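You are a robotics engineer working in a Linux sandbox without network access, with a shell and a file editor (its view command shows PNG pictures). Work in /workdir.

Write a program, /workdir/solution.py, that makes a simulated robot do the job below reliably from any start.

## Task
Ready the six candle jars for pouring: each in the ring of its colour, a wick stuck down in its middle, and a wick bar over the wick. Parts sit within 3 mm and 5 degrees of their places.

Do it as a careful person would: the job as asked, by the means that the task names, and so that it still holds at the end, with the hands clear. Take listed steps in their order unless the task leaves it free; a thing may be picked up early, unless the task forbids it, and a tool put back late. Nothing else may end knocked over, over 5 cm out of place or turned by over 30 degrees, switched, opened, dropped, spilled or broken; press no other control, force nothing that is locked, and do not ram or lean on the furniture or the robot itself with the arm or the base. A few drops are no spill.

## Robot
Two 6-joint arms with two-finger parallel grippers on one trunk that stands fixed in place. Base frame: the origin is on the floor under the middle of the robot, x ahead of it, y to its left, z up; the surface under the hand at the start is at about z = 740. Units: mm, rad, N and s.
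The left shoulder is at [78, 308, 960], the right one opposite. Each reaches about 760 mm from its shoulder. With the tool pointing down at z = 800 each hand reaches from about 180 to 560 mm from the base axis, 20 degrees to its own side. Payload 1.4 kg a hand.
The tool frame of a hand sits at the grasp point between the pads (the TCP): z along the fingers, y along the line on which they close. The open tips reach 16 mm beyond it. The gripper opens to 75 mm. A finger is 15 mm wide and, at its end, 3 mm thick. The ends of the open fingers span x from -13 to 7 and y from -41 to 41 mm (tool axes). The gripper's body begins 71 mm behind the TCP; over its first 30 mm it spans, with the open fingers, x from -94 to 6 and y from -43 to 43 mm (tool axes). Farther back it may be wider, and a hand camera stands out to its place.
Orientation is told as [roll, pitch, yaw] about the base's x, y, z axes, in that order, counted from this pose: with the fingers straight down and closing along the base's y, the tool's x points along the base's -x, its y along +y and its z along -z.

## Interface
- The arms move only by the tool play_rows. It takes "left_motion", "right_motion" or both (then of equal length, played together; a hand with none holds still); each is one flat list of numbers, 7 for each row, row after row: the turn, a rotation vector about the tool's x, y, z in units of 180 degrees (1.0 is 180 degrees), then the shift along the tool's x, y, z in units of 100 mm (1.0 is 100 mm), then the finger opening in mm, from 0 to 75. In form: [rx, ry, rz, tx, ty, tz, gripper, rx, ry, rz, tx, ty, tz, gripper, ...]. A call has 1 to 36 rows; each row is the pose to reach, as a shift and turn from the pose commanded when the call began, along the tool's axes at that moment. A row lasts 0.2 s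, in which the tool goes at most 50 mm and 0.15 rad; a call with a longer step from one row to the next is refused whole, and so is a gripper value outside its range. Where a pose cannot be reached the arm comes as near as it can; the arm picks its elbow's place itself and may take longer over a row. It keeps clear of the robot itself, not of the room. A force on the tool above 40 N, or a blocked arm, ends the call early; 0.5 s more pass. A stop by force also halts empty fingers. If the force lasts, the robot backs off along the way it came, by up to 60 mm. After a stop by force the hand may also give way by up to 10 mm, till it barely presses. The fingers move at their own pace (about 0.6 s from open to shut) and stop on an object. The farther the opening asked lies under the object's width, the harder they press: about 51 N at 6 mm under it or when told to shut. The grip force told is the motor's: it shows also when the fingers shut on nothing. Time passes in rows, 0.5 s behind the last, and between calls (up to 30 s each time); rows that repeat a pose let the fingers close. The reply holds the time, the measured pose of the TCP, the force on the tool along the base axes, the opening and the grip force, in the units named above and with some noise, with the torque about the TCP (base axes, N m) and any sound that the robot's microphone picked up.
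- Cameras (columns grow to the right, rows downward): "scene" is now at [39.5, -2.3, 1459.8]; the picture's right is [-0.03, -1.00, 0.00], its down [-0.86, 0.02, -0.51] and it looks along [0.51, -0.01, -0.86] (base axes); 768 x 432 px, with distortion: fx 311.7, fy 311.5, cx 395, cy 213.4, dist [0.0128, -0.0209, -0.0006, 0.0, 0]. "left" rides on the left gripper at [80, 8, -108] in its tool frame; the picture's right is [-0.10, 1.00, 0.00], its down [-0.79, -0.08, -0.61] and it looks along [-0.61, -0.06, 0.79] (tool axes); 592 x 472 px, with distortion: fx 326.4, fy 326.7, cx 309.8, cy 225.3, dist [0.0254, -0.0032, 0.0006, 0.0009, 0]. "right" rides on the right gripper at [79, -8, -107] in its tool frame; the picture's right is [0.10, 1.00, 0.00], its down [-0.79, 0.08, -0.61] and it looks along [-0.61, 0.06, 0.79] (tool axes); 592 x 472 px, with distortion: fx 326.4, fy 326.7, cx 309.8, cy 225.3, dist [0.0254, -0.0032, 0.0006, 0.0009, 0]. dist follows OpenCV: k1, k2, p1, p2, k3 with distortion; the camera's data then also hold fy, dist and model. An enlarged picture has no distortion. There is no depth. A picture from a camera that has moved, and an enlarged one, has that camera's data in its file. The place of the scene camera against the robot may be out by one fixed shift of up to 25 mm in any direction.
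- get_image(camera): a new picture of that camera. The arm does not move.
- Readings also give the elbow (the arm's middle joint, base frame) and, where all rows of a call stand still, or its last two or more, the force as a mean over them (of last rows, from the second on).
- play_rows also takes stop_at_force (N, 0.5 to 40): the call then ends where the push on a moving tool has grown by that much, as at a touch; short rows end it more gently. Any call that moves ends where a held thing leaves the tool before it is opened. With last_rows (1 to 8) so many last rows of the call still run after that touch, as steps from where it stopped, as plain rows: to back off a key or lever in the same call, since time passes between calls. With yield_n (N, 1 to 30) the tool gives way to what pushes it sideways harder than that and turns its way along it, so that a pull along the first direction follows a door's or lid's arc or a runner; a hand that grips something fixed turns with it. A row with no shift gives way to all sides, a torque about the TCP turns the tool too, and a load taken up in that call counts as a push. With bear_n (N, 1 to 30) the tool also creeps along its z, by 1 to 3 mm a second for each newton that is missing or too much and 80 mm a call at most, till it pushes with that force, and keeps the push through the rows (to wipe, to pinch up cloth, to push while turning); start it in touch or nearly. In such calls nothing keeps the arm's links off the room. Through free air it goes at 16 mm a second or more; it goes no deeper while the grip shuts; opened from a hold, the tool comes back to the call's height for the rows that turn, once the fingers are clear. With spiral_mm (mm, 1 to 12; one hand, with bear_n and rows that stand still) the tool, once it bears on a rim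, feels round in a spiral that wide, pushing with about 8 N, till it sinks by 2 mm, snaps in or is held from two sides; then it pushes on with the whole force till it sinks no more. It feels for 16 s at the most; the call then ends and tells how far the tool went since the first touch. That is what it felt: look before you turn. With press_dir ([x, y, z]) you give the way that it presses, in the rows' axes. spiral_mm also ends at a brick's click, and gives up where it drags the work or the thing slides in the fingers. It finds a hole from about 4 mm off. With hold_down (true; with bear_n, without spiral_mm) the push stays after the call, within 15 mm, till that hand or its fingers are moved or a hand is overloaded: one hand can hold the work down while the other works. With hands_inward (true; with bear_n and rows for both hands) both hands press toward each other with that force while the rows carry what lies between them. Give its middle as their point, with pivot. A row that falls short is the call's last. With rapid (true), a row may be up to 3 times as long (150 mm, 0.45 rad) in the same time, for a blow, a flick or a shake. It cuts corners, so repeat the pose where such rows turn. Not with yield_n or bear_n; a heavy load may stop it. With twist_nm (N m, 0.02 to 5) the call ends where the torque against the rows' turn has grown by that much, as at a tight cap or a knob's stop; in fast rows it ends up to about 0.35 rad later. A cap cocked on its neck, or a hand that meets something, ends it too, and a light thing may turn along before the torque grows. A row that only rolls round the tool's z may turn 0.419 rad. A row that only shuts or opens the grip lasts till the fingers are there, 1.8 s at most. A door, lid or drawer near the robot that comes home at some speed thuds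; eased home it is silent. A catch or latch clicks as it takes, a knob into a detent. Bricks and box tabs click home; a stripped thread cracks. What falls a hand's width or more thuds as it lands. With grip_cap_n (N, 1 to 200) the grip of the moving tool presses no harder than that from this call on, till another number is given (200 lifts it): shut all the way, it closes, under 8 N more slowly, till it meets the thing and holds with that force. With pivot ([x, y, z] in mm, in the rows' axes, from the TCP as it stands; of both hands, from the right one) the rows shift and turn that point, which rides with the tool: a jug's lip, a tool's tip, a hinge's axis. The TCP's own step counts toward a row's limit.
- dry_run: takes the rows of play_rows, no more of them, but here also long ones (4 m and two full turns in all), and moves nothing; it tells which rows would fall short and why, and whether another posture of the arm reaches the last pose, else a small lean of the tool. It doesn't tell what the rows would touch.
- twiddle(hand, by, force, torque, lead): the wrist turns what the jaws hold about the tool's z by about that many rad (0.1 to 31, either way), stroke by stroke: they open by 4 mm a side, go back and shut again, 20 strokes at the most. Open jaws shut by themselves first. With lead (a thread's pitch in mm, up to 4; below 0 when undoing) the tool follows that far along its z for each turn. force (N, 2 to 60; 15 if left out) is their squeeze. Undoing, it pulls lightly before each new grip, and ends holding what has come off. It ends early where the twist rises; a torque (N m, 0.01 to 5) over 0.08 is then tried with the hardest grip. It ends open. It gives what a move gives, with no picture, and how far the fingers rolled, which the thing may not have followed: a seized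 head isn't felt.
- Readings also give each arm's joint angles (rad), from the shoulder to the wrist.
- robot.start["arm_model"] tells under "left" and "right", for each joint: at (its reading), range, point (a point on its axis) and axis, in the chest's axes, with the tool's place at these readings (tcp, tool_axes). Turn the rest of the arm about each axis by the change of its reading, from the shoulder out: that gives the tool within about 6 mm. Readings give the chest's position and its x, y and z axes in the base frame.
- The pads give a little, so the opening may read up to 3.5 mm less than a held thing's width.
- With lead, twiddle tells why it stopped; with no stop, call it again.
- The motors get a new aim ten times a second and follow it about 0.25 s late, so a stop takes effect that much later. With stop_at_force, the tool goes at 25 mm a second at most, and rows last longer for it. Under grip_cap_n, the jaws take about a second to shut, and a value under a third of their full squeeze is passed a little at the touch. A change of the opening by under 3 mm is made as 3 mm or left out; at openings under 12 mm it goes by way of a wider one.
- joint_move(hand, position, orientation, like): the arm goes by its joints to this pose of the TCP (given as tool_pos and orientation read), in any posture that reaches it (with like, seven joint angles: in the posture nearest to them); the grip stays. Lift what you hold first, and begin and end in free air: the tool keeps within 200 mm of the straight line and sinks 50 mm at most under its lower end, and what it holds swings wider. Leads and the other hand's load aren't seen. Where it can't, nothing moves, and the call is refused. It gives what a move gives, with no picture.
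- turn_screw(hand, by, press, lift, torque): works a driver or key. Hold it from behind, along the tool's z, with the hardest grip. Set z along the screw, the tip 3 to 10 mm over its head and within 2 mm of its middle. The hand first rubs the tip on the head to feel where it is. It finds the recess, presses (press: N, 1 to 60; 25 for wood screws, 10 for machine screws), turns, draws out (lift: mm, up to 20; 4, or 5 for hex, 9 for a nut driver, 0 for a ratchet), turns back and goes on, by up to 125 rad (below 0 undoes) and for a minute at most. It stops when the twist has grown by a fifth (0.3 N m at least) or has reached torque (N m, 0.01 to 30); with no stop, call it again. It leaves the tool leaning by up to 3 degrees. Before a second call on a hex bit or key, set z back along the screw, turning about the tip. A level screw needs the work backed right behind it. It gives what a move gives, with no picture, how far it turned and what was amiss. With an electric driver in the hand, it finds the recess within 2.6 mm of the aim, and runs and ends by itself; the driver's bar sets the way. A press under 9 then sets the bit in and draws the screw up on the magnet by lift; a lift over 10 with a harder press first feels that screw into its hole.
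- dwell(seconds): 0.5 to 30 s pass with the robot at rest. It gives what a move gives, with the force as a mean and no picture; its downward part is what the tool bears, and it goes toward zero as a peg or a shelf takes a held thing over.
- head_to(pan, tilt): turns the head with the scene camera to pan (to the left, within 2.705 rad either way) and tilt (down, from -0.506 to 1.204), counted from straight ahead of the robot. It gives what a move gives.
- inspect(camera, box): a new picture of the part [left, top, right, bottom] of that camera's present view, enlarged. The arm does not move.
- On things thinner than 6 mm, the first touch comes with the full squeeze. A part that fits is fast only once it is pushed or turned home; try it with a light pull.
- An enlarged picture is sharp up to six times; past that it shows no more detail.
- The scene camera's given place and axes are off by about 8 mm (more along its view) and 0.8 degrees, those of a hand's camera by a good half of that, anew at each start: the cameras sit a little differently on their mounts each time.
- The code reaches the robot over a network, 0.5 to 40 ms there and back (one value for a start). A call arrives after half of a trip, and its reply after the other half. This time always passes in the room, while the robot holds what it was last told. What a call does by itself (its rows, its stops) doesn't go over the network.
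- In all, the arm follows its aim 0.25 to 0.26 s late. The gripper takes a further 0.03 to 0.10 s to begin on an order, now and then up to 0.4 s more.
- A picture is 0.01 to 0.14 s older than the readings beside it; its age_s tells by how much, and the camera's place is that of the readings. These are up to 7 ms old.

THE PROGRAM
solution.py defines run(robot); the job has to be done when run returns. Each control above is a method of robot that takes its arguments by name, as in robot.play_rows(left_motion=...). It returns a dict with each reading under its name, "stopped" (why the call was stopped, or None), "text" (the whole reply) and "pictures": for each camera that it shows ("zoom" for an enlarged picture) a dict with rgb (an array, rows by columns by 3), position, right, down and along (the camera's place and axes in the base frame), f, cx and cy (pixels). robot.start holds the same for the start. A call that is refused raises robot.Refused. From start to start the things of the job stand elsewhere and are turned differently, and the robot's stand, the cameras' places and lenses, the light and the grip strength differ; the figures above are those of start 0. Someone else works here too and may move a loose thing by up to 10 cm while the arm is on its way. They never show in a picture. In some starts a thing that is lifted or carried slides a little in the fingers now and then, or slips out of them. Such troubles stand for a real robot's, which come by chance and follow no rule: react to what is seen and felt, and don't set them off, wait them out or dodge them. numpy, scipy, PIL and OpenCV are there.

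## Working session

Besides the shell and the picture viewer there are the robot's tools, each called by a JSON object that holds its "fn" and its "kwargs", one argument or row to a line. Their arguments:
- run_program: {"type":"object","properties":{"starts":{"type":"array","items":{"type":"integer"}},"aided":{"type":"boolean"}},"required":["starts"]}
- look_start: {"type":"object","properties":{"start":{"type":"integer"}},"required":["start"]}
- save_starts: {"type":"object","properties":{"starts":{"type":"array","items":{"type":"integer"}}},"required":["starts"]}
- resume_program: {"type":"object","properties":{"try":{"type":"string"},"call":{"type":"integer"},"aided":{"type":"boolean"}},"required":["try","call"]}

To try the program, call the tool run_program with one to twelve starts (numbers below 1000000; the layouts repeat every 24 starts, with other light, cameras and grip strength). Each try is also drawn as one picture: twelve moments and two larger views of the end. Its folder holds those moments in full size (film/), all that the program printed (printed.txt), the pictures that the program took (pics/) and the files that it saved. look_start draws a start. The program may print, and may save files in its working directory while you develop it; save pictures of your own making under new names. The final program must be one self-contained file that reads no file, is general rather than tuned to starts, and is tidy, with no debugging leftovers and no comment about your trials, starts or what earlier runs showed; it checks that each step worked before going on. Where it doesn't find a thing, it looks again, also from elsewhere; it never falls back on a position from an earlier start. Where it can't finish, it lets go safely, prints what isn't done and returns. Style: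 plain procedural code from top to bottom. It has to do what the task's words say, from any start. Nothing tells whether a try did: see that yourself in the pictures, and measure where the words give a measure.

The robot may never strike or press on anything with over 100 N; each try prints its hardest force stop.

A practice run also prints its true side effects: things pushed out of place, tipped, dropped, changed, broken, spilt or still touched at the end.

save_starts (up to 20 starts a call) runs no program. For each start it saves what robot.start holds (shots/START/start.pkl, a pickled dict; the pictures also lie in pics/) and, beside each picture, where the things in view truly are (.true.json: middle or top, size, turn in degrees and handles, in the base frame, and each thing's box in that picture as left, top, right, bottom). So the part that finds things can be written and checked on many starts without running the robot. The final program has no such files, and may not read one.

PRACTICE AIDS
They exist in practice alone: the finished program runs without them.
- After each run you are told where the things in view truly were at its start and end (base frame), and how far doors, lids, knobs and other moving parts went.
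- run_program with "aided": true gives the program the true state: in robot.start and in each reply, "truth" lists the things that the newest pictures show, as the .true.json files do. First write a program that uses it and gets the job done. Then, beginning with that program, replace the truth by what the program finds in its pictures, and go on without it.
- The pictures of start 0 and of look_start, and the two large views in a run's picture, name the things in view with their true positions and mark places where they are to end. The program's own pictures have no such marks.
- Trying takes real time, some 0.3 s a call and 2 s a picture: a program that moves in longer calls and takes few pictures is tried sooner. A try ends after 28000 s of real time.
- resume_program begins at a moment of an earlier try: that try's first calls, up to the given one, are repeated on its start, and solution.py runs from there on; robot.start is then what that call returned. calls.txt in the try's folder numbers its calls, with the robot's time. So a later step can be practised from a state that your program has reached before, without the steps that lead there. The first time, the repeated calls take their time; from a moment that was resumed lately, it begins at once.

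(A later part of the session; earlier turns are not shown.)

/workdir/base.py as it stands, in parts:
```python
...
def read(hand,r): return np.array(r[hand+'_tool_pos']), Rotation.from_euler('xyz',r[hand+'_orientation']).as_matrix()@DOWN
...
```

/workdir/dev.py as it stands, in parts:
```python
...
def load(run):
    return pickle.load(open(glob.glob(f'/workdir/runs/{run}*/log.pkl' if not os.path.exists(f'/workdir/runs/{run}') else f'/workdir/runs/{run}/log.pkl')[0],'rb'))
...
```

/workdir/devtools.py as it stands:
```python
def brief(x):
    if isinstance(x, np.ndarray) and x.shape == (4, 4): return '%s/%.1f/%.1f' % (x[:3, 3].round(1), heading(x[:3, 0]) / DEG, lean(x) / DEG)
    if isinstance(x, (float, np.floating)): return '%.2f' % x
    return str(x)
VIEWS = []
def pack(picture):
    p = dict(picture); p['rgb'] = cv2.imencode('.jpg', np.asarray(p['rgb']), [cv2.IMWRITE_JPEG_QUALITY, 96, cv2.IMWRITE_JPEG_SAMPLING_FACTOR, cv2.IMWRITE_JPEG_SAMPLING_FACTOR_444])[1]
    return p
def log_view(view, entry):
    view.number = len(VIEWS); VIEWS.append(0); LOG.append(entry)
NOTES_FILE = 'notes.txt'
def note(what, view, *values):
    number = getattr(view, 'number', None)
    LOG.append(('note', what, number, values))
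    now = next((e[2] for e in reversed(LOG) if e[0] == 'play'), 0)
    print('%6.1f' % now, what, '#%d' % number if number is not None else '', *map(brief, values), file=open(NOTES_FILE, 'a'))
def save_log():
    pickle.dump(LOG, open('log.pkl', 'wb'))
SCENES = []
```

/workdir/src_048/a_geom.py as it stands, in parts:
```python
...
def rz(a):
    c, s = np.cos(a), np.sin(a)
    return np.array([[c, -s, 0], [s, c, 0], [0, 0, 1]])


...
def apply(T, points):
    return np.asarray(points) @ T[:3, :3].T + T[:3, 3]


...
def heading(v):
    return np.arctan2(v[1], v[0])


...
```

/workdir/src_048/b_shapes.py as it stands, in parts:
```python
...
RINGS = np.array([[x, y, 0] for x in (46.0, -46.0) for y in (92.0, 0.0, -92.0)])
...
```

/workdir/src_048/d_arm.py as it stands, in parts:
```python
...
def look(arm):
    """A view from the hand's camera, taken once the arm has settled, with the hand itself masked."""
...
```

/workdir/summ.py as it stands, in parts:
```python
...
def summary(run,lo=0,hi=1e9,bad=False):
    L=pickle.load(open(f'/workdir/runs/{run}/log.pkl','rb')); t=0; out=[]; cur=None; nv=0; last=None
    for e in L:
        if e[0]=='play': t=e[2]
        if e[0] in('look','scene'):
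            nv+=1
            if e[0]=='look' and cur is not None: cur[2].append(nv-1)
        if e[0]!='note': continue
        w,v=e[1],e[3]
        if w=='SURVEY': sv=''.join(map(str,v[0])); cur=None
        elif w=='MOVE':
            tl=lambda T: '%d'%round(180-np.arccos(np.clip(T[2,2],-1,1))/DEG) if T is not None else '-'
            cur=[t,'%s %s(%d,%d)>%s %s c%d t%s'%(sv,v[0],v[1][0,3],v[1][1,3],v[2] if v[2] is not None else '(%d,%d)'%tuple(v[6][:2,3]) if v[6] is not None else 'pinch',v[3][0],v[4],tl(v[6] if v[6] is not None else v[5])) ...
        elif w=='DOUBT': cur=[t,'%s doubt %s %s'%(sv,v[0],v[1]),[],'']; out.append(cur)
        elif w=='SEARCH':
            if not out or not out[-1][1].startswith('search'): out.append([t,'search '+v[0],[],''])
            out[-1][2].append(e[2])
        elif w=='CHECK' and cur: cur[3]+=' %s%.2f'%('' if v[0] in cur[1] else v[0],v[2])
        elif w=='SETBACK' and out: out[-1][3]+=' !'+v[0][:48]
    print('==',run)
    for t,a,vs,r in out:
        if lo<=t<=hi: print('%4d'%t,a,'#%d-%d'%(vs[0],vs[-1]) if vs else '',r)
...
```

{"fn": "run_program", "kwargs": {
  "starts": [1,14,22,20,18,17,13,4,7,9,16,0],
  "aided": true
}}

```text
start 1: the program ran to its end; ended at 2772 s after 2184 calls; force stops 0; side effects: none; picture: runs/049_start1/film.png
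truly, at the start (base frame, mm): candle jar middle [377.0, 417.0, 770.0], turned 139.0 degrees; tabbed wick middle [415.0, -225.0, 789.0], turned -104.0 degrees; wick bar middle [698.0, -96.0, 747.0], turned 92.0 degrees; candle jar middle [529.0, 289.0, 770.0], turned -10.0 degrees; tabbed wick middle [400.0, -284.0, 789.0], turned -104.0 degrees; wick bar middle [657.0, -237.0, 747.0], turned 137.0 degrees; candle jar middle [614.0, 201.0, 770.0], turned -56.0 degrees; tabbed wick middle [386.0, -342.0, 789.0], turned -104.0 degrees; wick bar middle [589.0, -311.0, 747.0], turned -9.0 degrees; candle jar middle [500.0, 462.0, 770.0], turned 94.0 degrees; tabbed wick middle [473.0, -240.0, 789.0], turned -104.0 degrees; wick bar middle [707.0, -319.0, 747.0], turned -27.0 degrees; candle jar middle [623.0, 329.0, 770.0], turned 147.0 degrees; tabbed wick middle [458.0, -298.0, 789.0], turned -104.0 degrees; wick bar middle [571.0, -372.0, 747.0], turned 30.0 degrees; candle jar middle [312.0, 291.0, 770.0], turned -55.0 degrees
truly, at the end (base frame, mm): candle jar middle [474.0, 82.0, 782.0], turned 91.0 degrees; tabbed wick middle [566.0, 81.0, 802.0], turned -60.0 degrees; wick bar middle [475.0, -102.0, 815.0], turned 89.0 degrees; candle jar middle [566.0, -101.0, 782.0], turned -64.0 degrees; tabbed wick middle [565.0, -101.0, 802.0], turned -83.0 degrees; wick bar middle [564.0, 82.0, 815.0], turned 90.0 degrees; candle jar middle [566.0, 82.0, 782.0], turned -72.0 degrees; tabbed wick middle [473.0, -9.0, 802.0], turned -59.0 degrees; wick bar middle [565.0, -10.0, 815.0], turned 89.0 degrees; candle jar middle [475.0, -102.0, 782.0], turned 71.0 degrees; tabbed wick middle [563.0, -8.0, 802.0], turned -82.0 degrees; wick bar middle [472.0, -11.0,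 815.0], turned 92.0 degrees; candle jar middle [565.0, -10.0, 782.0], turned 112.0 degrees; wick bar middle [473.0, 82.0, 815.0], turned 90.0 degrees; candle jar middle [473.0, -10.0, 782.0], turned -35.0 degrees; tabbed wick middle [475.0, -101.0, 802.0], turned -81.0 degrees
Setback: the wick is not seen in the hand.
Setback: the jar is not seen at its place.
Setback: the jar is not seen at its place.
Setback: the wick is not seen in its jar.
Setback: the fingers do not hold the wick.
Setback: the wick is not seen in its jar.
Not done: the wick of ring 1 may not be stuck down.
Not done: the wick of ring 2 may not be stuck down.

start 14: the program ran to its end; ended at 2016 s after 1387 calls; force stops 0; side effects: none; picture: runs/049_start14/film.png
truly, at the start (base frame, mm): candle jar middle [549.0, 404.0, 770.0], turned -126.0 degrees; tabbed wick middle [369.0, -234.0, 789.0], turned -83.0 degrees; wick bar middle [684.0, -144.0, 747.0], turned 1.0 degrees; candle jar middle [362.0, 60.0, 770.0], turned 170.0 degrees; tabbed wick middle [376.0, -293.0, 789.0], turned -83.0 degrees; wick bar middle [558.0, -215.0, 747.0], turned 12.0 degrees; candle jar middle [415.0, 508.0, 770.0], turned 18.0 degrees; tabbed wick middle [384.0, -353.0, 789.0], turned -83.0 degrees; wick bar middle [608.0, -286.0, 747.0], turned 33.0 degrees; candle jar middle [480.0, 244.0, 770.0], turned 167.0 degrees; tabbed wick middle [429.0, -227.0, 789.0], turned -83.0 degrees; wick bar middle [573.0, -361.0, 747.0], turned 1.0 degrees; candle jar middle [603.0, 279.0, 770.0], turned -35.0 degrees; tabbed wick middle [436.0, -286.0, 789.0], turned -83.0 degrees; wick bar middle [651.0, -408.0, 747.0], turned 5.0 degrees; candle jar middle [694.0, 19.0, 770.0],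 turned 106.0 degrees
truly, at the end (base frame, mm): candle jar middle [475.0, 81.0, 782.0], turned -164.0 degrees; tabbed wick middle [567.0, 81.0, 802.0], turned -44.0 degrees; wick bar middle [690.0, -140.0, 747.0], turned 41.0 degrees; candle jar middle [566.0, -101.0, 782.0], turned 141.0 degrees; tabbed wick middle [376.0, -294.0, 789.0], turned -83.0 degrees; wick bar middle [566.0, 82.0, 815.0], turned 91.0 degrees; candle jar middle [357.0, 542.0, 768.0], turned 139.0 degrees; tabbed wick middle [474.0, -9.0, 802.0], turned -38.0 degrees; wick bar middle [474.0, -10.0, 815.0], turned 89.0 degrees; candle jar middle [566.0, 82.0, 782.0], turned 150.0 degrees; wick bar middle [567.0, -8.0, 815.0], turned 92.0 degrees; candle jar middle [566.0, -9.0, 782.0], turned -49.0 degrees; tabbed wick middle [563.0, -102.0, 802.0], turned -51.0 degrees; wick bar middle [474.0, 81.0, 815.0], turned 91.0 degrees; candle jar middle [474.0, -9.0, 782.0], turned 69.0 degrees; tabbed wick middle [564.0, -8.0, 802.0], turned -45.0 degrees
Not done: the jar of ring 6.
Not done: the wick of ring 6.
Not done: the bar of ring 6.

start 22: the program ran to its end; ended at 1363 s after 1090 calls; force stops 0; side effects: none; picture: runs/049_start22/film.png
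truly, at the start (base frame, mm): candle jar middle [554.0, 283.0, 770.0], turned -171.0 degrees; tabbed wick middle [363.0, -194.0, 789.0], turned -114.0 degrees; wick bar middle [554.0, -194.0, 747.0], turned -22.0 degrees; candle jar middle [736.0, 327.0, 770.0], turned -154.0 degrees; tabbed wick middle [339.0, -248.0, 789.0], turned -114.0 degrees; wick bar middle [667.0, -20.0, 747.0], turned 106.0 degrees; candle jar middle [296.0, 213.0, 770.0], turned -61.0 degrees; tabbed wick middle [314.0, -303.0, 789.0], turned -114.0 degrees; wick bar middle [657.0, -221.0, 747.0], turned -37.0 degrees; candle jar middle [616.0, 421.0, 770.0], turned 164.0 degrees; tabbed wick middle [418.0, -218.0, 789.0], turned -114.0 degrees; wick bar middle [671.0, -301.0, 747.0], turned -13.0 degrees; candle jar middle [315.0, 75.0, 770.0], turned -153.0 degrees; tabbed wick middle [393.0, -273.0, 789.0], turned -114.0 degrees; wick bar middle [538.0, -247.0, 747.0], turned 4.0 degrees; candle jar middle [404.0, 401.0, 770.0], turned 55.0 degrees
truly, at the end (base frame, mm): candle jar middle [567.0, 40.0, 782.0], turned 163.0 degrees; tabbed wick middle [566.0, 131.0, 802.0], turned -71.0 degrees; wick bar middle [473.0, 131.0, 815.0], turned 91.0 degrees; candle jar middle [474.0, 39.0, 782.0], turned -158.0 degrees; tabbed wick middle [473.0, -53.0, 802.0], turned -90.0 degrees; wick bar middle [566.0, 133.0, 815.0], turned -90.0 degrees; candle jar middle [566.0, 132.0, 782.0], turned -28.0 degrees; tabbed wick middle [474.0, 39.0, 802.0], turned -70.0 degrees; wick bar middle [474.0, 39.0, 815.0], turned 92.0 degrees; candle jar middle [475.0, -52.0, 782.0], turned 129.0 degrees; tabbed wick middle [475.0, 131.0, 802.0], turned -78.0 degrees; wick bar middle [565.0, -52.0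, 815.0], turned 91.0 degrees; candle jar middle [474.0, 131.0, 782.0], turned -130.0 degrees; tabbed wick middle [565.0, -52.0, 802.0], turned -95.0 degrees; wick bar middle [565.0, 40.0, 815.0], turned 90.0 degrees; candle jar middle [565.0, -52.0, 782.0], turned -6.0 degrees

start 20: the program ran to its end; ended at 2003 s after 1574 calls; force stops 0; side effects: none; picture: runs/049_start20/film.png
truly, at the start (base frame, mm): candle jar middle [749.0, 181.0, 770.0], turned -61.0 degrees; tabbed wick middle [303.0, -250.0, 789.0], turned -76.0 degrees; wick bar middle [663.0, -265.0, 747.0], turned -83.0 degrees; candle jar middle [567.0, 234.0, 770.0], turned 39.0 degrees; tabbed wick middle [317.0, -309.0, 789.0], turned -76.0 degrees; wick bar middle [563.0, -340.0, 747.0], turned -15.0 degrees; candle jar middle [699.0, 390.0, 770.0], turned -133.0 degrees; tabbed wick middle [332.0, -367.0, 789.0], turned -76.0 degrees; wick bar middle [461.0, -434.0, 747.0], turned -2.0 degrees; candle jar middle [552.0, 114.0, 770.0], turned 106.0 degrees; tabbed wick middle [361.0, -236.0, 789.0], turned -76.0 degrees; candle jar middle [390.0, 411.0, 770.0], turned 70.0 degrees; tabbed wick middle [376.0, -294.0, 789.0], turned -76.0 degrees; wick bar middle [482.0, -509.0, 747.0], turned 13.0 degrees; candle jar middle [335.0, 93.0, 770.0], turned 114.0 degrees; tabbed wick middle [390.0, -352.0, 789.0], turned -76.0 degrees
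truly, at the end (base frame, mm): candle jar middle [475.0, -18.0, 782.0], turned -95.0 degrees; tabbed wick middle [564.0, -202.0, 802.0], turned -76.0 degrees; wick bar middle [567.0, -19.0, 815.0], turned 90.0 degrees; candle jar middle [475.0, -110.0, 782.0], turned 0.0 degrees; tabbed wick middle [474.0, -18.0, 802.0], turned -35.0 degrees; wick bar middle [474.0, -18.0, 815.0], turned 89.0 degrees; candle jar middle [474.0, -202.0, 782.0], turned 172.0 degrees; tabbed wick middle [474.0, -201.0, 802.0], turned -13.0 degrees; wick bar middle [566.0, -202.0, 815.0], turned 88.0 degrees; candle jar middle [567.0, -18.0, 782.0], turned 94.0 degrees; tabbed wick middle [567.0, -18.0, 802.0], turned -39.0 degrees; wick bar middle [566.0, -110.0, 815.0], turned 90.0 degrees; candle jar middle [567.0, -111.0, 782.0], turned 48.0 degrees; tabbed wick middle [565.0, -110.0, 802.0], turned -56.0 degrees; wick bar middle [475.0, -110.0, 815.0], turned 88.0 degrees; candle jar middle [565.0, -202.0, 782.0], turned 65.0 degrees
Setback: stopped in row 6 (right hand): the held thing left the tool; the commanded pose is now the measured one.
Setback: the bar does not go over the wick.
Setback: the bar does not go over the wick.
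Setback: stopped in row 15 (right hand): the arm was blocked; the commanded pose is now the measured one.
Setback: stopped in row 15 (right hand): the arm was blocked (forearm on something outside); the commanded pose is now the measured one.
Setback: the wick is not seen at its place.
Not done: the bar of ring 6.

start 18: the program ran to its end; ended at 1756 s after 1415 calls; force stops 0; side effects: none; picture: runs/049_start18/film.png
truly, at the start (base frame, mm): candle jar middle [555.0, 288.0, 770.0], turned -143.0 degrees; tabbed wick middle [351.0, -175.0, 789.0], turned -79.0 degrees; wick bar middle [658.0, -114.0, 747.0], turned 115.0 degrees; candle jar middle [462.0, 288.0, 770.0], turned -87.0 degrees; tabbed wick middle [362.0, -234.0, 789.0], turned -79.0 degrees; wick bar middle [519.0, -167.0, 747.0], turned -12.0 degrees; candle jar middle [249.0, 349.0, 770.0], turned -148.0 degrees; tabbed wick middle [373.0, -293.0, 789.0], turned -79.0 degrees; wick bar middle [714.0, -186.0, 747.0], turned 3.0 degrees; tabbed wick middle [410.0, -164.0, 789.0], turned -79.0 degrees; wick bar middle [537.0, -253.0, 747.0], turned 9.0 degrees; candle jar middle [565.0, 521.0, 770.0], turned -149.0 degrees; tabbed wick middle [421.0, -223.0, 789.0], turned -79.0 degrees; wick bar middle [642.0, -268.0, 747.0], turned 2.0 degrees; candle jar middle [459.0, 463.0, 770.0], turned -140.0 degrees; tabbed wick middle [432.0, -282.0, 789.0], turned -79.0 degrees
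truly, at the end (base frame, mm): candle jar middle [473.0, 133.0, 782.0], turned -164.0 degrees; wick bar middle [474.0, -52.0, 815.0], turned -89.0 degrees; candle jar middle [475.0, 40.0, 782.0], turned -120.0 degrees; tabbed wick middle [473.0, -51.0, 802.0], turned -62.0 degrees; wick bar middle [473.0, 132.0, 815.0], turned 90.0 degrees; candle jar middle [473.0, -52.0, 782.0], turned 82.0 degrees; tabbed wick middle [473.0, 39.0, 802.0], turned -45.0 degrees; wick bar middle [475.0, 39.0, 815.0], turned 88.0 degrees; candle jar middle [566.0, 131.0, 782.0], turned -14.0 degrees; tabbed wick middle [565.0, 40.0, 802.0], turned -52.0 degrees; wick bar middle [567.0, 132.0, 815.0], turned -90.0 degrees; candle jar middle [566.0, 40.0, 782.0], turned 155.0 degrees; tabbed wick middle [566.0, -52.0, 802.0], turned -65.0 degrees; wick bar middle [566.0, 40.0, 815.0], turned 91.0 degrees; candle jar middle [566.0, -53.0, 782.0], turned 87.0 degrees; tabbed wick middle [474.0, 133.0, 802.0], turned -37.0 degrees
Setback: the wick is not seen in its jar.

start 17: the program ran to its end; ended at 1531 s after 1171 calls; force stops 0; side effects: none; picture: runs/049_start17/film.png
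truly, at the start (base frame, mm): candle jar middle [642.0, 70.0, 770.0], turned -38.0 degrees; tabbed wick middle [301.0, -217.0, 789.0], turned -78.0 degrees; wick bar middle [610.0, -190.0, 747.0], turned 37.0 degrees; candle jar middle [605.0, 404.0, 770.0], turned -96.0 degrees; tabbed wick middle [314.0, -276.0, 789.0], turned -78.0 degrees; wick bar middle [490.0, -199.0, 747.0], turned -22.0 degrees; candle jar middle [442.0, 461.0, 770.0], turned 73.0 degrees; tabbed wick middle [327.0, -334.0, 789.0], turned -78.0 degrees; wick bar middle [726.0, -263.0, 747.0], turned 81.0 degrees; candle jar middle [503.0, 213.0, 770.0], turned -20.0 degrees; tabbed wick middle [360.0, -204.0, 789.0], turned -78.0 degrees; wick bar middle [519.0, -372.0, 747.0], turned -44.0 degrees; candle jar middle [406.0, 315.0, 770.0], turned -154.0 degrees; tabbed wick middle [372.0, -263.0, 789.0], turned -78.0 degrees; wick bar middle [672.0, -380.0, 747.0], turned -90.0 degrees; candle jar middle [359.0, -43.0, 770.0], turned -91.0 degrees
truly, at the end (base frame, mm): candle jar middle [473.0, 82.0, 782.0], turned -44.0 degrees; tabbed wick middle [567.0, 81.0, 802.0], turned -38.0 degrees; wick bar middle [566.0, -10.0, 815.0], turned 90.0 degrees; candle jar middle [474.0, -11.0, 782.0], turned -147.0 degrees; tabbed wick middle [565.0, -103.0, 802.0], turned -60.0 degrees; wick bar middle [567.0, 81.0, 815.0], turned -89.0 degrees; candle jar middle [473.0, -102.0, 782.0], turned 16.0 degrees; tabbed wick middle [475.0, -103.0, 802.0], turned -45.0 degrees; wick bar middle [473.0, -103.0, 815.0], turned 90.0 degrees; candle jar middle [566.0, 81.0, 782.0], turned -32.0 degrees; tabbed wick middle [565.0, -10.0, 802.0], turned -65.0 degrees; wick bar middle [567.0, -102.0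, 815.0], turned 90.0 degrees; candle jar middle [566.0, -10.0, 782.0], turned 173.0 degrees; tabbed wick middle [474.0, 81.0, 802.0], turned -43.0 degrees; wick bar middle [473.0, -11.0, 815.0], turned 90.0 degrees; candle jar middle [565.0, -102.0, 782.0], turned -111.0 degrees
Setback: the bar is not where it was.

start 13: the program ran to its end; ended at 1833 s after 1475 calls; force stops 0; side effects: none; picture: runs/049_start13/film.png
truly, at the start (base frame, mm): candle jar middle [332.0, 167.0, 770.0], turned -111.0 degrees; tabbed wick middle [384.0, -149.0, 789.0], turned -81.0 degrees; wick bar middle [672.0, -64.0, 747.0], turned 101.0 degrees; candle jar middle [447.0, 333.0, 770.0], turned -16.0 degrees; tabbed wick middle [393.0, -208.0, 789.0], turned -81.0 degrees; wick bar middle [570.0, -119.0, 747.0], turned 8.0 degrees; tabbed wick middle [402.0, -268.0, 789.0], turned -81.0 degrees; wick bar middle [663.0, -168.0, 747.0], turned 8.0 degrees; candle jar middle [545.0, 492.0, 770.0], turned 179.0 degrees; tabbed wick middle [443.0, -140.0, 789.0], turned -81.0 degrees; wick bar middle [550.0, -191.0, 747.0], turned 20.0 degrees; candle jar middle [277.0, 269.0, 770.0], turned 47.0 degrees; tabbed wick middle [452.0, -199.0, 789.0], turned -81.0 degrees; wick bar middle [653.0, -224.0, 747.0], turned -26.0 degrees; candle jar middle [610.0, 308.0, 770.0], turned 128.0 degrees; tabbed wick middle [461.0, -259.0, 789.0], turned -81.0 degrees
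truly, at the end (base frame, mm): candle jar middle [566.0, 90.0, 782.0], turned -111.0 degrees; wick bar middle [474.0, -2.0, 815.0], turned 91.0 degrees; candle jar middle [473.0, 90.0, 782.0], turned -56.0 degrees; tabbed wick middle [565.0, -4.0, 802.0], turned -53.0 degrees; wick bar middle [567.0, 90.0, 815.0], turned -89.0 degrees; candle jar middle [567.0, 182.0, 782.0], turned 93.0 degrees; tabbed wick middle [472.0, -2.0, 802.0], turned -37.0 degrees; wick bar middle [565.0, -3.0, 815.0], turned 91.0 degrees; candle jar middle [474.0, -2.0, 782.0], turned 124.0 degrees; tabbed wick middle [567.0, 89.0, 802.0], turned -50.0 degrees; wick bar middle [568.0, 182.0, 815.0], turned -90.0 degrees; candle jar middle [475.0, 182.0, 782.0], turned 48.0 degrees; wick bar middle [475.0, 90.0, 815.0], turned 90.0 degrees; candle jar middle [566.0, -3.0, 782.0], turned 97.0 degrees; tabbed wick middle [474.0, 90.0, 802.0], turned -49.0 degrees; wick bar middle [475.0, 183.0, 815.0], turned 88.0 degrees
Setback: the wick is not seen at its place.

start 4: the program ran to its end; ended at 1967 s after 1497 calls; force stops 0; side effects: none; picture: runs/049_start4/film.png
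truly, at the start (base frame, mm): tabbed wick middle [362.0, -225.0, 789.0], turned -89.0 degrees; wick bar middle [711.0, -236.0, 747.0], turned -124.0 degrees; candle jar middle [486.0, 209.0, 770.0], turned 137.0 degrees; tabbed wick middle [363.0, -285.0, 789.0], turned -89.0 degrees; wick bar middle [563.0, -295.0, 747.0], turned 13.0 degrees; candle jar middle [499.0, 343.0, 770.0], turned -127.0 degrees; tabbed wick middle [364.0, -345.0, 789.0], turned -89.0 degrees; wick bar middle [525.0, -372.0, 747.0], turned -3.0 degrees; candle jar middle [672.0, 211.0, 770.0], turned -167.0 degrees; tabbed wick middle [422.0, -224.0, 789.0], turned -89.0 degrees; wick bar middle [640.0, -387.0, 747.0], turned 13.0 degrees; candle jar middle [625.0, 381.0, 770.0], turned -15.0 degrees; tabbed wick middle [423.0, -284.0, 789.0], turned -89.0 degrees; wick bar middle [552.0, -474.0, 747.0], turned -26.0 degrees; candle jar middle [399.0, 116.0, 770.0], turned 30.0 degrees; tabbed wick middle [424.0, -344.0, 789.0], turned -89.0 degrees
truly, at the end (base frame, mm): candle jar middle [525.0, 33.0, 782.0], turned 6.0 degrees; tabbed wick middle [616.0, 33.0, 802.0], turned -59.0 degrees; wick bar middle [524.0, -61.0, 815.0], turned -90.0 degrees; candle jar middle [524.0, -60.0, 782.0], turned 113.0 degrees; tabbed wick middle [524.0, -60.0, 802.0], turned -68.0 degrees; wick bar middle [615.0, -152.0, 815.0], turned 90.0 degrees; candle jar middle [523.0, -152.0, 782.0], turned -140.0 degrees; tabbed wick middle [523.0, -152.0, 802.0], turned -60.0 degrees; wick bar middle [616.0, 32.0, 815.0], turned -89.0 degrees; candle jar middle [616.0, 32.0, 782.0], turned -156.0 degrees; tabbed wick middle [612.0, -61.0, 802.0], turned -62.0 degrees; wick bar middle [525.0, 33.0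, 815.0], turned 91.0 degrees; candle jar middle [616.0, -61.0, 782.0], turned -41.0 degrees; tabbed wick middle [615.0, -151.0, 802.0], turned -72.0 degrees; wick bar middle [614.0, -61.0, 815.0], turned 90.0 degrees; candle jar middle [616.0, -151.0, 782.0], turned -7.0 degrees
Setback: stopped in row 4 (left hand): the held thing left the tool; the commanded pose is now the measured one.
Setback: a move was refused: row 2 steps farther than a row can; nothing moved.

start 7: the program ran to its end; ended at 2183 s after 1736 calls; force stops 1, the hardest at 40 N; side effects: none; picture: runs/049_start7/film.png
truly, at the start (base frame, mm): candle jar middle [484.0, 341.0, 770.0], turned -21.0 degrees; tabbed wick middle [317.0, -314.0, 789.0], turned -62.0 degrees; wick bar middle [655.0, -245.0, 747.0], turned 67.0 degrees; candle jar middle [343.0, -86.0, 770.0], turned 168.0 degrees; tabbed wick middle [346.0, -367.0, 789.0], turned -62.0 degrees; wick bar middle [623.0, -328.0, 747.0], turned 3.0 degrees; candle jar middle [331.0, 228.0, 770.0], turned 113.0 degrees; tabbed wick middle [374.0, -420.0, 789.0], turned -62.0 degrees; wick bar middle [621.0, -405.0, 747.0], turned -14.0 degrees; candle jar middle [574.0, 190.0, 770.0], turned -110.0 degrees; tabbed wick middle [370.0, -285.0, 789.0], turned -62.0 degrees; wick bar middle [715.0, -415.0, 747.0], turned 22.0 degrees; candle jar middle [444.0, 196.0, 770.0], turned 40.0 degrees; tabbed wick middle [399.0, -338.0, 789.0], turned -62.0 degrees; wick bar middle [548.0, -536.0, 747.0], turned -85.0 degrees; candle jar middle [717.0, 336.0, 770.0], turned -58.0 degrees
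truly, at the end (base frame, mm): candle jar middle [474.0, -18.0, 782.0], turned 2.0 degrees; tabbed wick middle [474.0, -111.0, 802.0], turned -35.0 degrees; wick bar middle [474.0, -111.0, 815.0], turned 89.0 degrees; candle jar middle [566.0, -203.0, 782.0], turned 143.0 degrees; tabbed wick middle [563.0, -202.0, 802.0], turned -42.0 degrees; wick bar middle [562.0, -111.0, 815.0], turned 88.0 degrees; candle jar middle [567.0, -18.0, 782.0], turned 80.0 degrees; tabbed wick middle [560.0, -113.0, 803.0], turned -4.0 degrees; wick bar middle [567.0, -19.0, 815.0], turned 90.0 degrees; candle jar middle [473.0, -202.0, 782.0], turned -38.0 degrees; tabbed wick middle [474.0, -202.0, 802.0], turned -52.0 degrees; wick bar middle [473.0, -203.0, 815.0], turned 90.0 degrees; candle jar middle [565.0, -111.0, 782.0], turned 9.0 degrees; tabbed wick middle [473.0, -18.0, 802.0], turned -24.0 degrees; wick bar middle [565.0, -202.0, 815.0], turned 90.0 degrees; candle jar middle [474.0, -111.0, 782.0], turned -73.0 degrees
Setback: the jar is not where it was.
Setback: the jar is not where it was.
Setback: the jar is not where it was.
Setback: the bar is not where it was.
Setback: stopped in row 12 (right hand): the force on the tool passed its limit at 40 N (the readings are from after the stop); the commanded pose is now the measured one.
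Setback: the fingers do not hold the wick.
Not done: the wick of ring 2.

start 9: the program ran to its end; ended at 1607 s after 1289 calls; force stops 0; side effects: none; picture: runs/049_start9/film.png
truly, at the start (base frame, mm): candle jar middle [380.0, 272.0, 770.0], turned 101.0 degrees; tabbed wick middle [439.0, -115.0, 789.0], turned -121.0 degrees; wick bar middle [628.0, -88.0, 747.0], turned 42.0 degrees; candle jar middle [312.0, 118.0, 770.0], turned 101.0 degrees; tabbed wick middle [408.0, -166.0, 789.0], turned -121.0 degrees; wick bar middle [620.0, -157.0, 747.0], turned -1.0 degrees; candle jar middle [503.0, 349.0, 770.0], turned 170.0 degrees; tabbed wick middle [377.0, -217.0, 789.0], turned -121.0 degrees; wick bar middle [622.0, -194.0, 747.0], turned -3.0 degrees; candle jar middle [598.0, 297.0, 770.0], turned 98.0 degrees; tabbed wick middle [490.0, -146.0, 789.0], turned -121.0 degrees; wick bar middle [630.0, -238.0, 747.0], turned 7.0 degrees; candle jar middle [375.0, 499.0, 770.0], turned -124.0 degrees; tabbed wick middle [459.0, -197.0, 789.0], turned -121.0 degrees; wick bar middle [597.0, -299.0, 747.0], turned 1.0 degrees; candle jar middle [663.0, 488.0, 770.0], turned 28.0 degrees
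truly, at the end (base frame, mm): candle jar middle [566.0, 90.0, 782.0], turned 69.0 degrees; wick bar middle [473.0, 181.0, 815.0], turned 91.0 degrees; candle jar middle [566.0, -2.0, 782.0], turned 75.0 degrees; tabbed wick middle [565.0, 90.0, 802.0], turned -96.0 degrees; wick bar middle [475.0, -2.0, 815.0], turned 90.0 degrees; candle jar middle [567.0, 182.0, 782.0], turned 151.0 degrees; wick bar middle [474.0, 90.0, 815.0], turned 90.0 degrees; candle jar middle [475.0, -2.0, 782.0], turned 65.0 degrees; tabbed wick middle [474.0, 91.0, 802.0], turned -99.0 degrees; wick bar middle [565.0, -2.0, 815.0], turned 90.0 degrees; candle jar middle [474.0, 181.0, 782.0], turned -74.0 degrees; tabbed wick middle [475.0, -3.0, 802.0], turned -100.0 degrees; wick bar middle [566.0, 91.0, 815.0], turned 90.0 degrees; candle jar middle [475.0, 90.0, 782.0], turned 72.0 degrees; tabbed wick middle [564.0, -2.0, 802.0], turned -102.0 degrees; wick bar middle [566.0, 182.0, 815.0], turned 90.0 degrees
Setback: the wick is not seen at its place.

start 16: the program ran to its end; ended at 2310 s after 1854 calls; force stops 0; side effects: none; picture: runs/049_start16/film.png
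truly, at the start (base frame, mm): candle jar middle [344.0, 462.0, 770.0], turned 42.0 degrees; tabbed wick middle [329.0, -221.0, 789.0], turned -62.0 degrees; wick bar middle [627.0, -186.0, 747.0], turned 49.0 degrees; candle jar middle [317.0, -76.0, 770.0], turned 70.0 degrees; tabbed wick middle [357.0, -274.0, 789.0], turned -62.0 degrees; wick bar middle [605.0, -255.0, 747.0], turned -3.0 degrees; candle jar middle [363.0, 83.0, 770.0], turned 102.0 degrees; tabbed wick middle [385.0, -328.0, 789.0], turned -62.0 degrees; wick bar middle [537.0, -328.0, 747.0], turned -1.0 degrees; candle jar middle [755.0, 247.0, 770.0], turned 170.0 degrees; tabbed wick middle [383.0, -193.0, 789.0], turned -62.0 degrees; wick bar middle [751.0, -310.0, 747.0], turned -147.0 degrees; candle jar middle [529.0, 338.0, 770.0], turned 68.0 degrees; tabbed wick middle [410.0, -247.0, 789.0], turned -62.0 degrees; wick bar middle [592.0, -520.0, 747.0], turned 112.0 degrees; candle jar middle [320.0, 297.0, 770.0], turned -97.0 degrees
truly, at the end (base frame, mm): candle jar middle [474.0, 81.0, 782.0], turned -14.0 degrees; tabbed wick middle [567.0, -10.0, 802.0], turned -35.0 degrees; wick bar middle [473.0, 81.0, 815.0], turned 93.0 degrees; candle jar middle [565.0, -103.0, 782.0], turned 53.0 degrees; tabbed wick middle [471.0, 83.0, 802.0], turned -29.0 degrees; wick bar middle [565.0, -103.0, 815.0], turned 90.0 degrees; candle jar middle [566.0, 83.0, 782.0], turned 116.0 degrees; tabbed wick middle [475.0, -101.0, 802.0], turned -63.0 degrees; wick bar middle [567.0, 83.0, 815.0], turned 90.0 degrees; candle jar middle [475.0, -103.0, 782.0], turned 162.0 degrees; tabbed wick middle [565.0, 84.0, 802.0], turned -26.0 degrees; wick bar middle [474.0, -103.0, 815.0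], turned 91.0 degrees; candle jar middle [566.0, -10.0, 782.0], turned 94.0 degrees; tabbed wick middle [564.0, -103.0, 802.0], turned -49.0 degrees; wick bar middle [472.0, -9.0, 815.0], turned -90.0 degrees; candle jar middle [473.0, -9.0, 782.0], turned -104.0 degrees
Setback: the wick is not seen in its jar.
Setback: the bar does not go over the wick.
Setback: the bar is not where it was.

start 0: the program ran to its end; ended at 1585 s after 1121 calls; force stops 0; side effects: none; picture: runs/049_start0/film.png
truly, at the start (base frame, mm): candle jar middle [517.0, 211.0, 770.0], turned -45.0 degrees; tabbed wick middle [377.0, -306.0, 789.0], turned -108.0 degrees; wick bar middle [559.0, -293.0, 747.0], turned 13.0 degrees; candle jar middle [303.0, -108.0, 770.0], turned 122.0 degrees; tabbed wick middle [359.0, -363.0, 789.0], turned -108.0 degrees; wick bar middle [562.0, -372.0, 747.0], turned 5.0 degrees; candle jar middle [685.0, 166.0, 770.0], turned -120.0 degrees; tabbed wick middle [340.0, -420.0, 789.0], turned -108.0 degrees; wick bar middle [663.0, -318.0, 747.0], turned -85.0 degrees; candle jar middle [578.0, 342.0, 770.0], turned -28.0 degrees; tabbed wick middle [434.0, -324.0, 789.0], turned -108.0 degrees; wick bar middle [560.0, -430.0, 747.0], turned 10.0 degrees; candle jar middle [350.0, 404.0, 770.0], turned -88.0 degrees; tabbed wick middle [416.0, -381.0, 789.0], turned -108.0 degrees; wick bar middle [656.0, -503.0, 747.0], turned -13.0 degrees; candle jar middle [402.0, 80.0, 770.0], turned 150.0 degrees
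truly, at the end (base frame, mm): candle jar middle [566.0, -110.0, 782.0], turned -88.0 degrees; tabbed wick middle [377.0, -305.0, 789.0], turned -108.0 degrees; wick bar middle [566.0, -19.0, 815.0], turned 90.0 degrees; candle jar middle [566.0, -203.0, 782.0], turned 96.0 degrees; tabbed wick middle [475.0, -202.0, 802.0], turned -83.0 degrees; wick bar middle [565.0, -110.0, 815.0], turned 90.0 degrees; candle jar middle [474.0, -202.0, 782.0], turned -158.0 degrees; tabbed wick middle [564.0, -111.0, 802.0], turned -67.0 degrees; wick bar middle [474.0, -202.0, 815.0], turned 90.0 degrees; candle jar middle [567.0, -18.0, 782.0], turned -89.0 degrees; tabbed wick middle [475.0, -110.0, 802.0], turned -52.0 degrees; wick bar middle [565.0, -202.0, 815.0], turned 90.0 degrees; candle jar middle [312.0, 163.0, 770.0], turned -41.0 degrees; tabbed wick middle [563.0, -202.0, 802.0], turned -87.0 degrees; wick bar middle [473.0, -111.0, 815.0], turned 89.0 degrees; candle jar middle [474.0, -111.0, 782.0], turned 126.0 degrees
Setback: the jar does not go into its ring.
Setback: the jar is not where it was.
Setback: the jar is not where it was.
Setback: the jar is not where it was.
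Not done: the jar of ring 4.
Not done: the wick of ring 4.
Not done: the bar of ring 4.
```

```bash
cd /workdir && python3 acc.py 049 | cut -c1-200; python3 - <<'E'
import re
s=open('summ.py').read()
s=s.replace("        elif w=='SEARCH':","""        elif w=='PRESSED':
            if cur is None or not cur[1].startswith('press %d'%v[0]): cur=[t,'press %d t%d b%d'%(v[0],v[9],v[10]),[],'']; out.append(cur)
            cur[3]+=' (%.0fN d%.2f p%.0f)'%(v[3],np.linalg.norm(v[4][:2]),v[-1])
        elif w=='SEARCH':""")
open('summ.py','w').write(s)
E
python3 summ.py 049_start1
```

```text
049_start0  jar n5 abs0.9 rel0.0 z0 turn0 tilt0 | wick n4 abs3.2 rel3.2 z0 turn0 tilt0 | bar n5 abs1.3 rel1.4 z0 turn1 tilt0 |
049_start1  jar n6 abs1.2 rel0.0 z0 turn0 tilt0 | wick n5 abs3.4 rel2.8 z0 turn0 tilt0 | bar n5 abs2.2 rel2.0 z0 turn2 tilt0 |
049_start13  jar n6 abs1.2 rel0.0 z0 turn0 tilt0 | wick n5 abs2.2 rel2.0 z0 turn0 tilt0 | bar n5 abs1.8 rel2.0 z0 turn1 tilt0 |
049_start14  jar n5 abs1.6 rel0.0 z0 turn0 tilt0 | wick n4 abs3.2 rel3.2 z0 turn0 tilt0 | bar n4 abs1.8 rel1.4 z0 turn2 tilt0 |
049_start16  jar n6 abs1.4 rel0.0 z0 turn0 tilt0 | wick n5 abs3.1 rel3.6 z0 turn0 tilt0 | bar n5 abs2.2 rel1.0 z0 turn3 tilt0 |
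049_start17  jar n6 abs0.8 rel0.0 z0 turn0 tilt0 | wick n5 abs1.6 rel2.2 z0 turn0 tilt0 | bar n5 abs1.6 rel2.0 z0 turn0 tilt0 |
049_start18  jar n6 abs1.4 rel0.0 z0 turn0 tilt0 | wick n5 abs1.4 rel2.2 z0 turn0 tilt0 | bar n5 abs1.4 rel1.4 z0 turn2 tilt0 |
049_start20  jar n6 abs1.5 rel0.0 z0 turn0 tilt0 | wick n5 abs2.5 rel2.2 z0 turn0 tilt0 | bar n5 abs1.0 rel1.4 z0 turn2 tilt0 |
049_start22  jar n6 abs1.2 rel0.0 z0 turn0 tilt0 | wick n5 abs1.3 rel2.2 z0 turn0 tilt0 | bar n5 abs1.3 rel2.0 z0 turn2 tilt0 |
049_start4  jar n6 abs1.3 rel0.0 z0 turn0 tilt0 | wick n5 abs4.2 rel4.0 z0 turn0 tilt0 | bar n5 abs2.3 rel2.0 z0 turn1 tilt0 |
049_start7  jar n6 abs1.3 rel0.0 z0 turn0 tilt0 | wick n5 abs6.3 rel5.4 z1 turn0 tilt5 | bar n5 abs3.9 rel3.0 z0 turn2 tilt0 |
049_start9  jar n6 abs1.0 rel0.0 z0 turn0 tilt0 | wick n5 abs1.5 rel1.4 z0 turn0 tilt0 | bar n5 abs1.7 rel1.0 z0 turn1 tilt0 |
('bar', 'hand') 59 mean [ 0.1  -0.02] sd [0.98 0.69] max [2.9  3.03 4.83]
('bar', 'scene') 59 mean [0.24 0.06] sd [0.85 0.51] max [2.5  2.74 3.67]
('bar', 'true') 59 mean [-0.3  -0.11] sd [1.05 0.66] max [2.17 2.32 3.87]
('jar', 'hand') 70 mean [-0.06 -0.06] sd [0.62 0.6 ] max [1.65 1.83 2.03]
('jar', 'scene') 70 mean [-0.28 -0.07] sd [0.54 0.53] max [1.43 1.47 2.35]
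('jar', 'true') 70 mean [-0.  0.] sd [0.62 0.57] max [1.43 1.51 1.61]
('wick', 'hand') 58 mean [1.01 0.01] sd [1.55 0.87] max [4.49 4.61 7.16]
('wick', 'late') 58 mean [ 0.58 -0.04] sd [1.22 0.72] max [4.   4.08 6.2 ]
('wick', 'scene') 53 mean [ 0.73 -0.27] sd [1.13 0.71] max [3.51 3.62 3.97]
('wick', 'true') 58 mean [-0.61  0.01] sd [1.46 0.86] max [3.37 4.17 6.35]
== 049_start1
 146 566 bar(692,-98)>pinch r c9 t51 #52-52 
 176 566 bar(648,-239)>(366,-132) r c8 t40 #57-57 
 221 566 jar(610,199)>0 l c1 t25 #61-64  0.08
 262 466 jar(620,327)>1 l c2 t33 #68-72  0.12
 309 366 jar(526,288)>2 l c5 t46 #76-79  0.13
 353 266 jar(375,417)>3 l c0 t5 #83-86  0.11
 392 166 jar(486,491)>5 l c2 t33 #90-95  0.06
 448 search jar #99-99 
 448 066 jar(260,311)>(341,161) l c16 t34 #101-101 
 486 166 jar(374,188)>(270,-190) r c0 t39 #105-105 
 521 166 jar(270,-188)>4 r c0 t15 #109-112  0.50
 556 066 jar(466,-11)>4 r c0 t15 #116-119  0.24
 590 066 wick(407,-225)>0 l c7 t40 #123-126  0.20
 633 056 wick(464,-239)>1 r c3 t33 #130-133  0.54
 687 046 wick(392,-283)>2 r c1 t25 #137-140  0.06
 724 036 wick(449,-297)>3 r c2 t33 #144-147  0.16
 757 026 wick(376,-340)>4 r c1 t25 #151-154  0.11
 789 016 wick(434,-355)>5 r c0 t5 #158-161  0.21
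 849 press 0 t25 b46 #168-171  (8N d0.16 p11) wick0.28
 875 press 1 t32 b43 #172-178  (10N d0.41 p5) (8N d0.28 p7) wick0.59
 908 press 2 t25 b46 #179-182  (10N d0.40 p2) wick0.06
 935 press 3 t4 b40 #183-186  (8N d0.18 p-4) wick0.14
 955 press 4 t25 b60 #187-190  (9N d0.26 p3) wick0.18
 981 press 5 t4 b44 #191-203  (9N d0.56 p5) (7N d1.97 p5) (8N d0.59 p-1) (7N d1.60 p-4) (9N d0.61 p3) wick0.39
1060 press 5 t4 b41 #210-222  (10N d0.51 p6) (10N d0.57 p8) (10N d0.55 p4) (10N d0.74 p6) (8N d0.66 p5) wick0.36
1138 press 5 t4 b46 #229-235  (8N d0.92 p1) (8N d1.20 p2) (7N d0.09 p-0) wick1.14
1174 006 wick(470,-101)>5 r c1 t5 #239-240  !the wick is not seen in the hand
1218 016 doubt jar 5 #244-244  !the jar is not seen at its place
1230 016 doubt jar 5 #248-248  !the jar is not seen at its place
1242 116 jar(325,7)>5 r c1 t25 #253-256  0.26
1287 006 doubt wick 5 #260-260  2.08
1301 006 wick(471,-98)>5 r c4 t5 #264-267  0.12
1372 press 5 t4 b43 #274-280  (10N d0.60 p-5) (8N d0.54 p6) (9N d0.12 p9) wick0.12
1406 006 bar(369,-129)>(366,-127) r c23 t15 #284-284 
1442 006 bar(369,-128)>0 l c7 t33 #288-291  0.23
1482 005 bar(579,-312)>1 r c11 t41 #295-298  0.08
1524 004 bar(588,-487)>2 r c7 t33 #302-305  0.05
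1569 003 bar(561,-373)>3 r c6 t33 #309-312  0.60
1616 002 bar(698,-321)>4 r c16 t40 #316-319  0.57
1665 001 bar(700,-84)>(347,-149) r c45 t51 #323-323 
1703 001 bar(368,-130)>5 r c2 t15 #327-330  0.38
1767 press 0 t25 b46 #337-352  (10N d0.58 p1) (8N d1.17 p0) (8N d0.55 p1) (8N d0.57 p0) (9N d1.05 p-10) wick0.51 bar0.19
1850 press 1 t32 b44 #353-368  (9N d0.58 p8) (8N d0.54 p-0) (10N d0.82 p9) (10N d0.54 p9) (10N d0.71 p-1) wick0.49 bar0.53
1924 press 2 t25 b45 #369-375  (9N d1.46 p6) (11N d0.39 p-0) wick0.04 bar0.35
1964 press 3 t4 b40 #376-385  (8N d0.46 p-1) (7N d1.21 p6) (8N d0.33 p7) wick0.16 bar0.52
2008 press 4 t25 b61 #386-395  (11N d0.81 p4) (10N d1.05 p7) (9N d0.03 p2) wick0.16 bar0.46
2057 press 5 t4 b43 #396-408  (11N d0.94 p3) (9N d0.51 p2) (9N d0.49 p-4) (9N d0.69 p3) (9N d0.95 p-1) wick0.21 bar0.19
2119 000 doubt wick 0 #412-412  0.73
2137 000 bar(561,81)>(306,92) l c12 t15 #416-416 
2187 001 wick(562,79)>0 l c3 t25 #420-423  0.17
2254 press 0 t25 b45 #430-442  (11N d0.49 p11) (9N d0.56 p14) (9N d1.54 p5) (10N d0.82 p-1) (9N d1.91 p3) wick0.48
2341 press 0 t25 b46 #449-461  (10N d0.73 p12) (10N d2.14 p2) (10N d1.48 p8) (10N d2.21 p-2) (10N d0.93 p10) wick0.23
2404 001 bar(306,88)>0 l c12 t17 #465-466  !the wick is not seen in its jar
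2447 001 doubt wick 0 #470-470  0.76
2461 001 wick(559,78)>0 l c3 t25 #474-474  !the fingers do not hold the wick
2483 001 wick(559,79)>0 l c3 t25 #478-481  0.24
2523 001 bar(309,89)>0 l c15 t9 #485-486  !the wick is not seen in its jar
2566 001 doubt wick 0 #490-490  0.24
2581 001 bar(310,90)>0 l c18 t17 #494-497  0.38
2658 press 1 t32 b42 #504-519  (10N d0.80 p7) (8N d1.05 p4) (7N d0.82 p3) (8N d0.75 p9) (9N d0.55 p10) wick0.08 bar0.19
2731 press 5 t4 b47 #520-529  (9N d0.69 p6) (8N d0.62 p0) (10N d1.42 p-2) (8N d0.40 p6) wick0.21 bar0.29
```

```bash
cd /workdir && grep -l grip_cap *.py; cat > t70.py <<'E'
from dev import *
rows=[]
for f in sorted(glob.glob('runs/049_start*/log.pkl')):
    L=pickle.load(open(f,'rb')); looks=[]; t=0; bars=set(); R=None
    for i,e in enumerate(L):
        if e[0]=='play': t=e[2]
        if e[0]=='things':
            th,board=pickle.loads(e[1])[:2]; bars={x.ring for x in th if x.kind=='bar' and x.ring is not None}; R=apply(board,RINGS)
        if e[0]=='look': looks.append(e)
        if e[0]=='note' and e[1]=='PRESSED':
            v=e[3]; nxt=next(x for x in L[i:] if x[0]=='look')
            def w(look):
                c=[x for x in look[7] or [] if x['name']=='tabbed wick' and np.linalg.norm(x['centre'][:2]-R[v[0],:2])<38 and x['centre'][2]>795]
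                return np.r_[c[0]['centre'],c[0]['tilt'],c[0]['yaw']] if c else np.full(5,np.nan)
            T=looks[-1][5]; h=rz(-heading(-T[:3,0]))
            rows.append(dict(run=f.split('/')[1],t=t,ring=v[0],bar=v[0] in bars,f0=v[2],felt=v[3],drift=v[4],roll=v[5],miss=v[6],off=h@v[7],after=h@v[8],tilt=v[9],bend=v[10],dq1=v[11],dq2=v[12],plunge=v[13],w=[w(x) for x in looks[-3:]+[nxt]],h=h,hand=looks[-1][1]))
pickle.dump(rows,open('rows049.pkl','wb')); print(len(rows))
E
python3 t70.py; cat > t71.py <<'E'
from dev import *
rows=pickle.load(open('rows049.pkl','rb'))
for bar in (0,1):
  for tl in (5,25,33,40):
    r=[x for x in rows if x['bar']==bar and abs(x['tilt']-tl)<3.5]
    if len(r)<4: continue
    d=np.array([x['drift'] for x in r]); mv=np.array([x['h'][:2,:2]@(x['w'][3]-x['w'][0])[:2] for x in r]); m1=np.array([x['h'][:2,:2]@(x['w'][2]-x['w'][1])[:2] for x in r]); af=np.array([x['after'] for x in r])
    print('bar',bar,'tilt',tl,'n',len(r),'drift',d.mean(0),d.std(0),'ok %.2f'%np.mean(np.linalg.norm(d[:,:2],axis=1)<.4),'shift',np.nanmean(mv,0),np.nanstd(mv,0),'in press',np.nanmean(m1,0),np.nanstd(m1,0),'after',af.mean(0),af.std(0),'felt %.1f'%np.mean([x['felt'] for x in r]),'tilted',np.nanmean([x['w'][2][3]>0 for x in r]).round(2))
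E
python3 t71.py
```

```text
_resume.py
exp21.py
426
bar 0 tilt 5 n 58 drift [ 0.28  0.03 -0.23] [0.59 0.53 0.39] ok 0.28 shift [0.04 0.02] [0.61 0.58] in press [0.04 0.02] [0.61 0.58] after [-1.31 -0.01 -1.83] [1.25 0.47 2.7 ] felt 9.1 tilted 0.02
bar 0 tilt 25 n 86 drift [-0.2   0.08  0.01] [0.65 0.42 0.34] ok 0.45 shift [-0.42  0.13] [0.89 0.55] in press [-0.38  0.08] [0.73 0.54] after [-3.35  0.06 -3.27] [2.06 0.81 3.73] felt 9.4 tilted 0.01
bar 0 tilt 33 n 36 drift [-0.11 -0.06 -0.03] [0.48 0.36 0.24] ok 0.50 shift [-0.13  0.11] [0.38 0.53] in press [-0.14  0.11] [0.37 0.5 ] after [-4.34 -0.07 -6.43] [2.26 0.49 5.08] felt 9.4 tilted 0.0
bar 0 tilt 40 n 11 drift [ 0.02 -0.06  0.05] [0.46 0.24 0.29] ok 0.55 shift [-0.29 -0.12] [0.51 0.68] in press [-0.13 -0.12] [0.56 0.68] after [-5.59 -0.32 -9.54] [2.31 1.02 5.96] felt 9.5 tilted 0.0
bar 1 tilt 5 n 43 drift [ 0.28  0.08 -0.44] [0.38 0.48 0.29] ok 0.30 shift [0.13 0.  ] [0.62 0.53] in press [0.17 0.04] [0.55 0.57] after [-1.16  0.04 -1.  ] [1.3  0.73 2.42] felt 9.4 tilted 0.0
bar 1 tilt 25 n 121 drift [ 0.08 -0.03 -0.35] [0.75 0.4  0.56] ok 0.33 shift [-0.2   0.03] [0.62 0.61] in press [-0.22  0.01] [0.54 0.57] after [-3.38 -0.14 -3.21] [1.97 0.77 2.97] felt 9.3 tilted 0.05
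bar 1 tilt 33 n 42 drift [ 0.2   0.01 -0.45] [0.55 0.34 0.35] ok 0.38 shift [-0.33  0.09] [0.53 0.56] in press [-0.33  0.09] [0.53 0.56] after [-3.31 -0.08 -3.3 ] [1.65 0.67 3.02] felt 9.0 tilted 0.0
bar 1 tilt 40 n 29 drift [ 0.   -0.04 -0.46] [0.64 0.43 0.5 ] ok 0.24 shift [-0.23 -0.09] [0.55 0.47] in press [-0.27 -0.02] [0.46 0.58] after [-3.03 -0.28 -3.67] [1.48 0.54 2.46] felt 9.3 tilted 0.21
```

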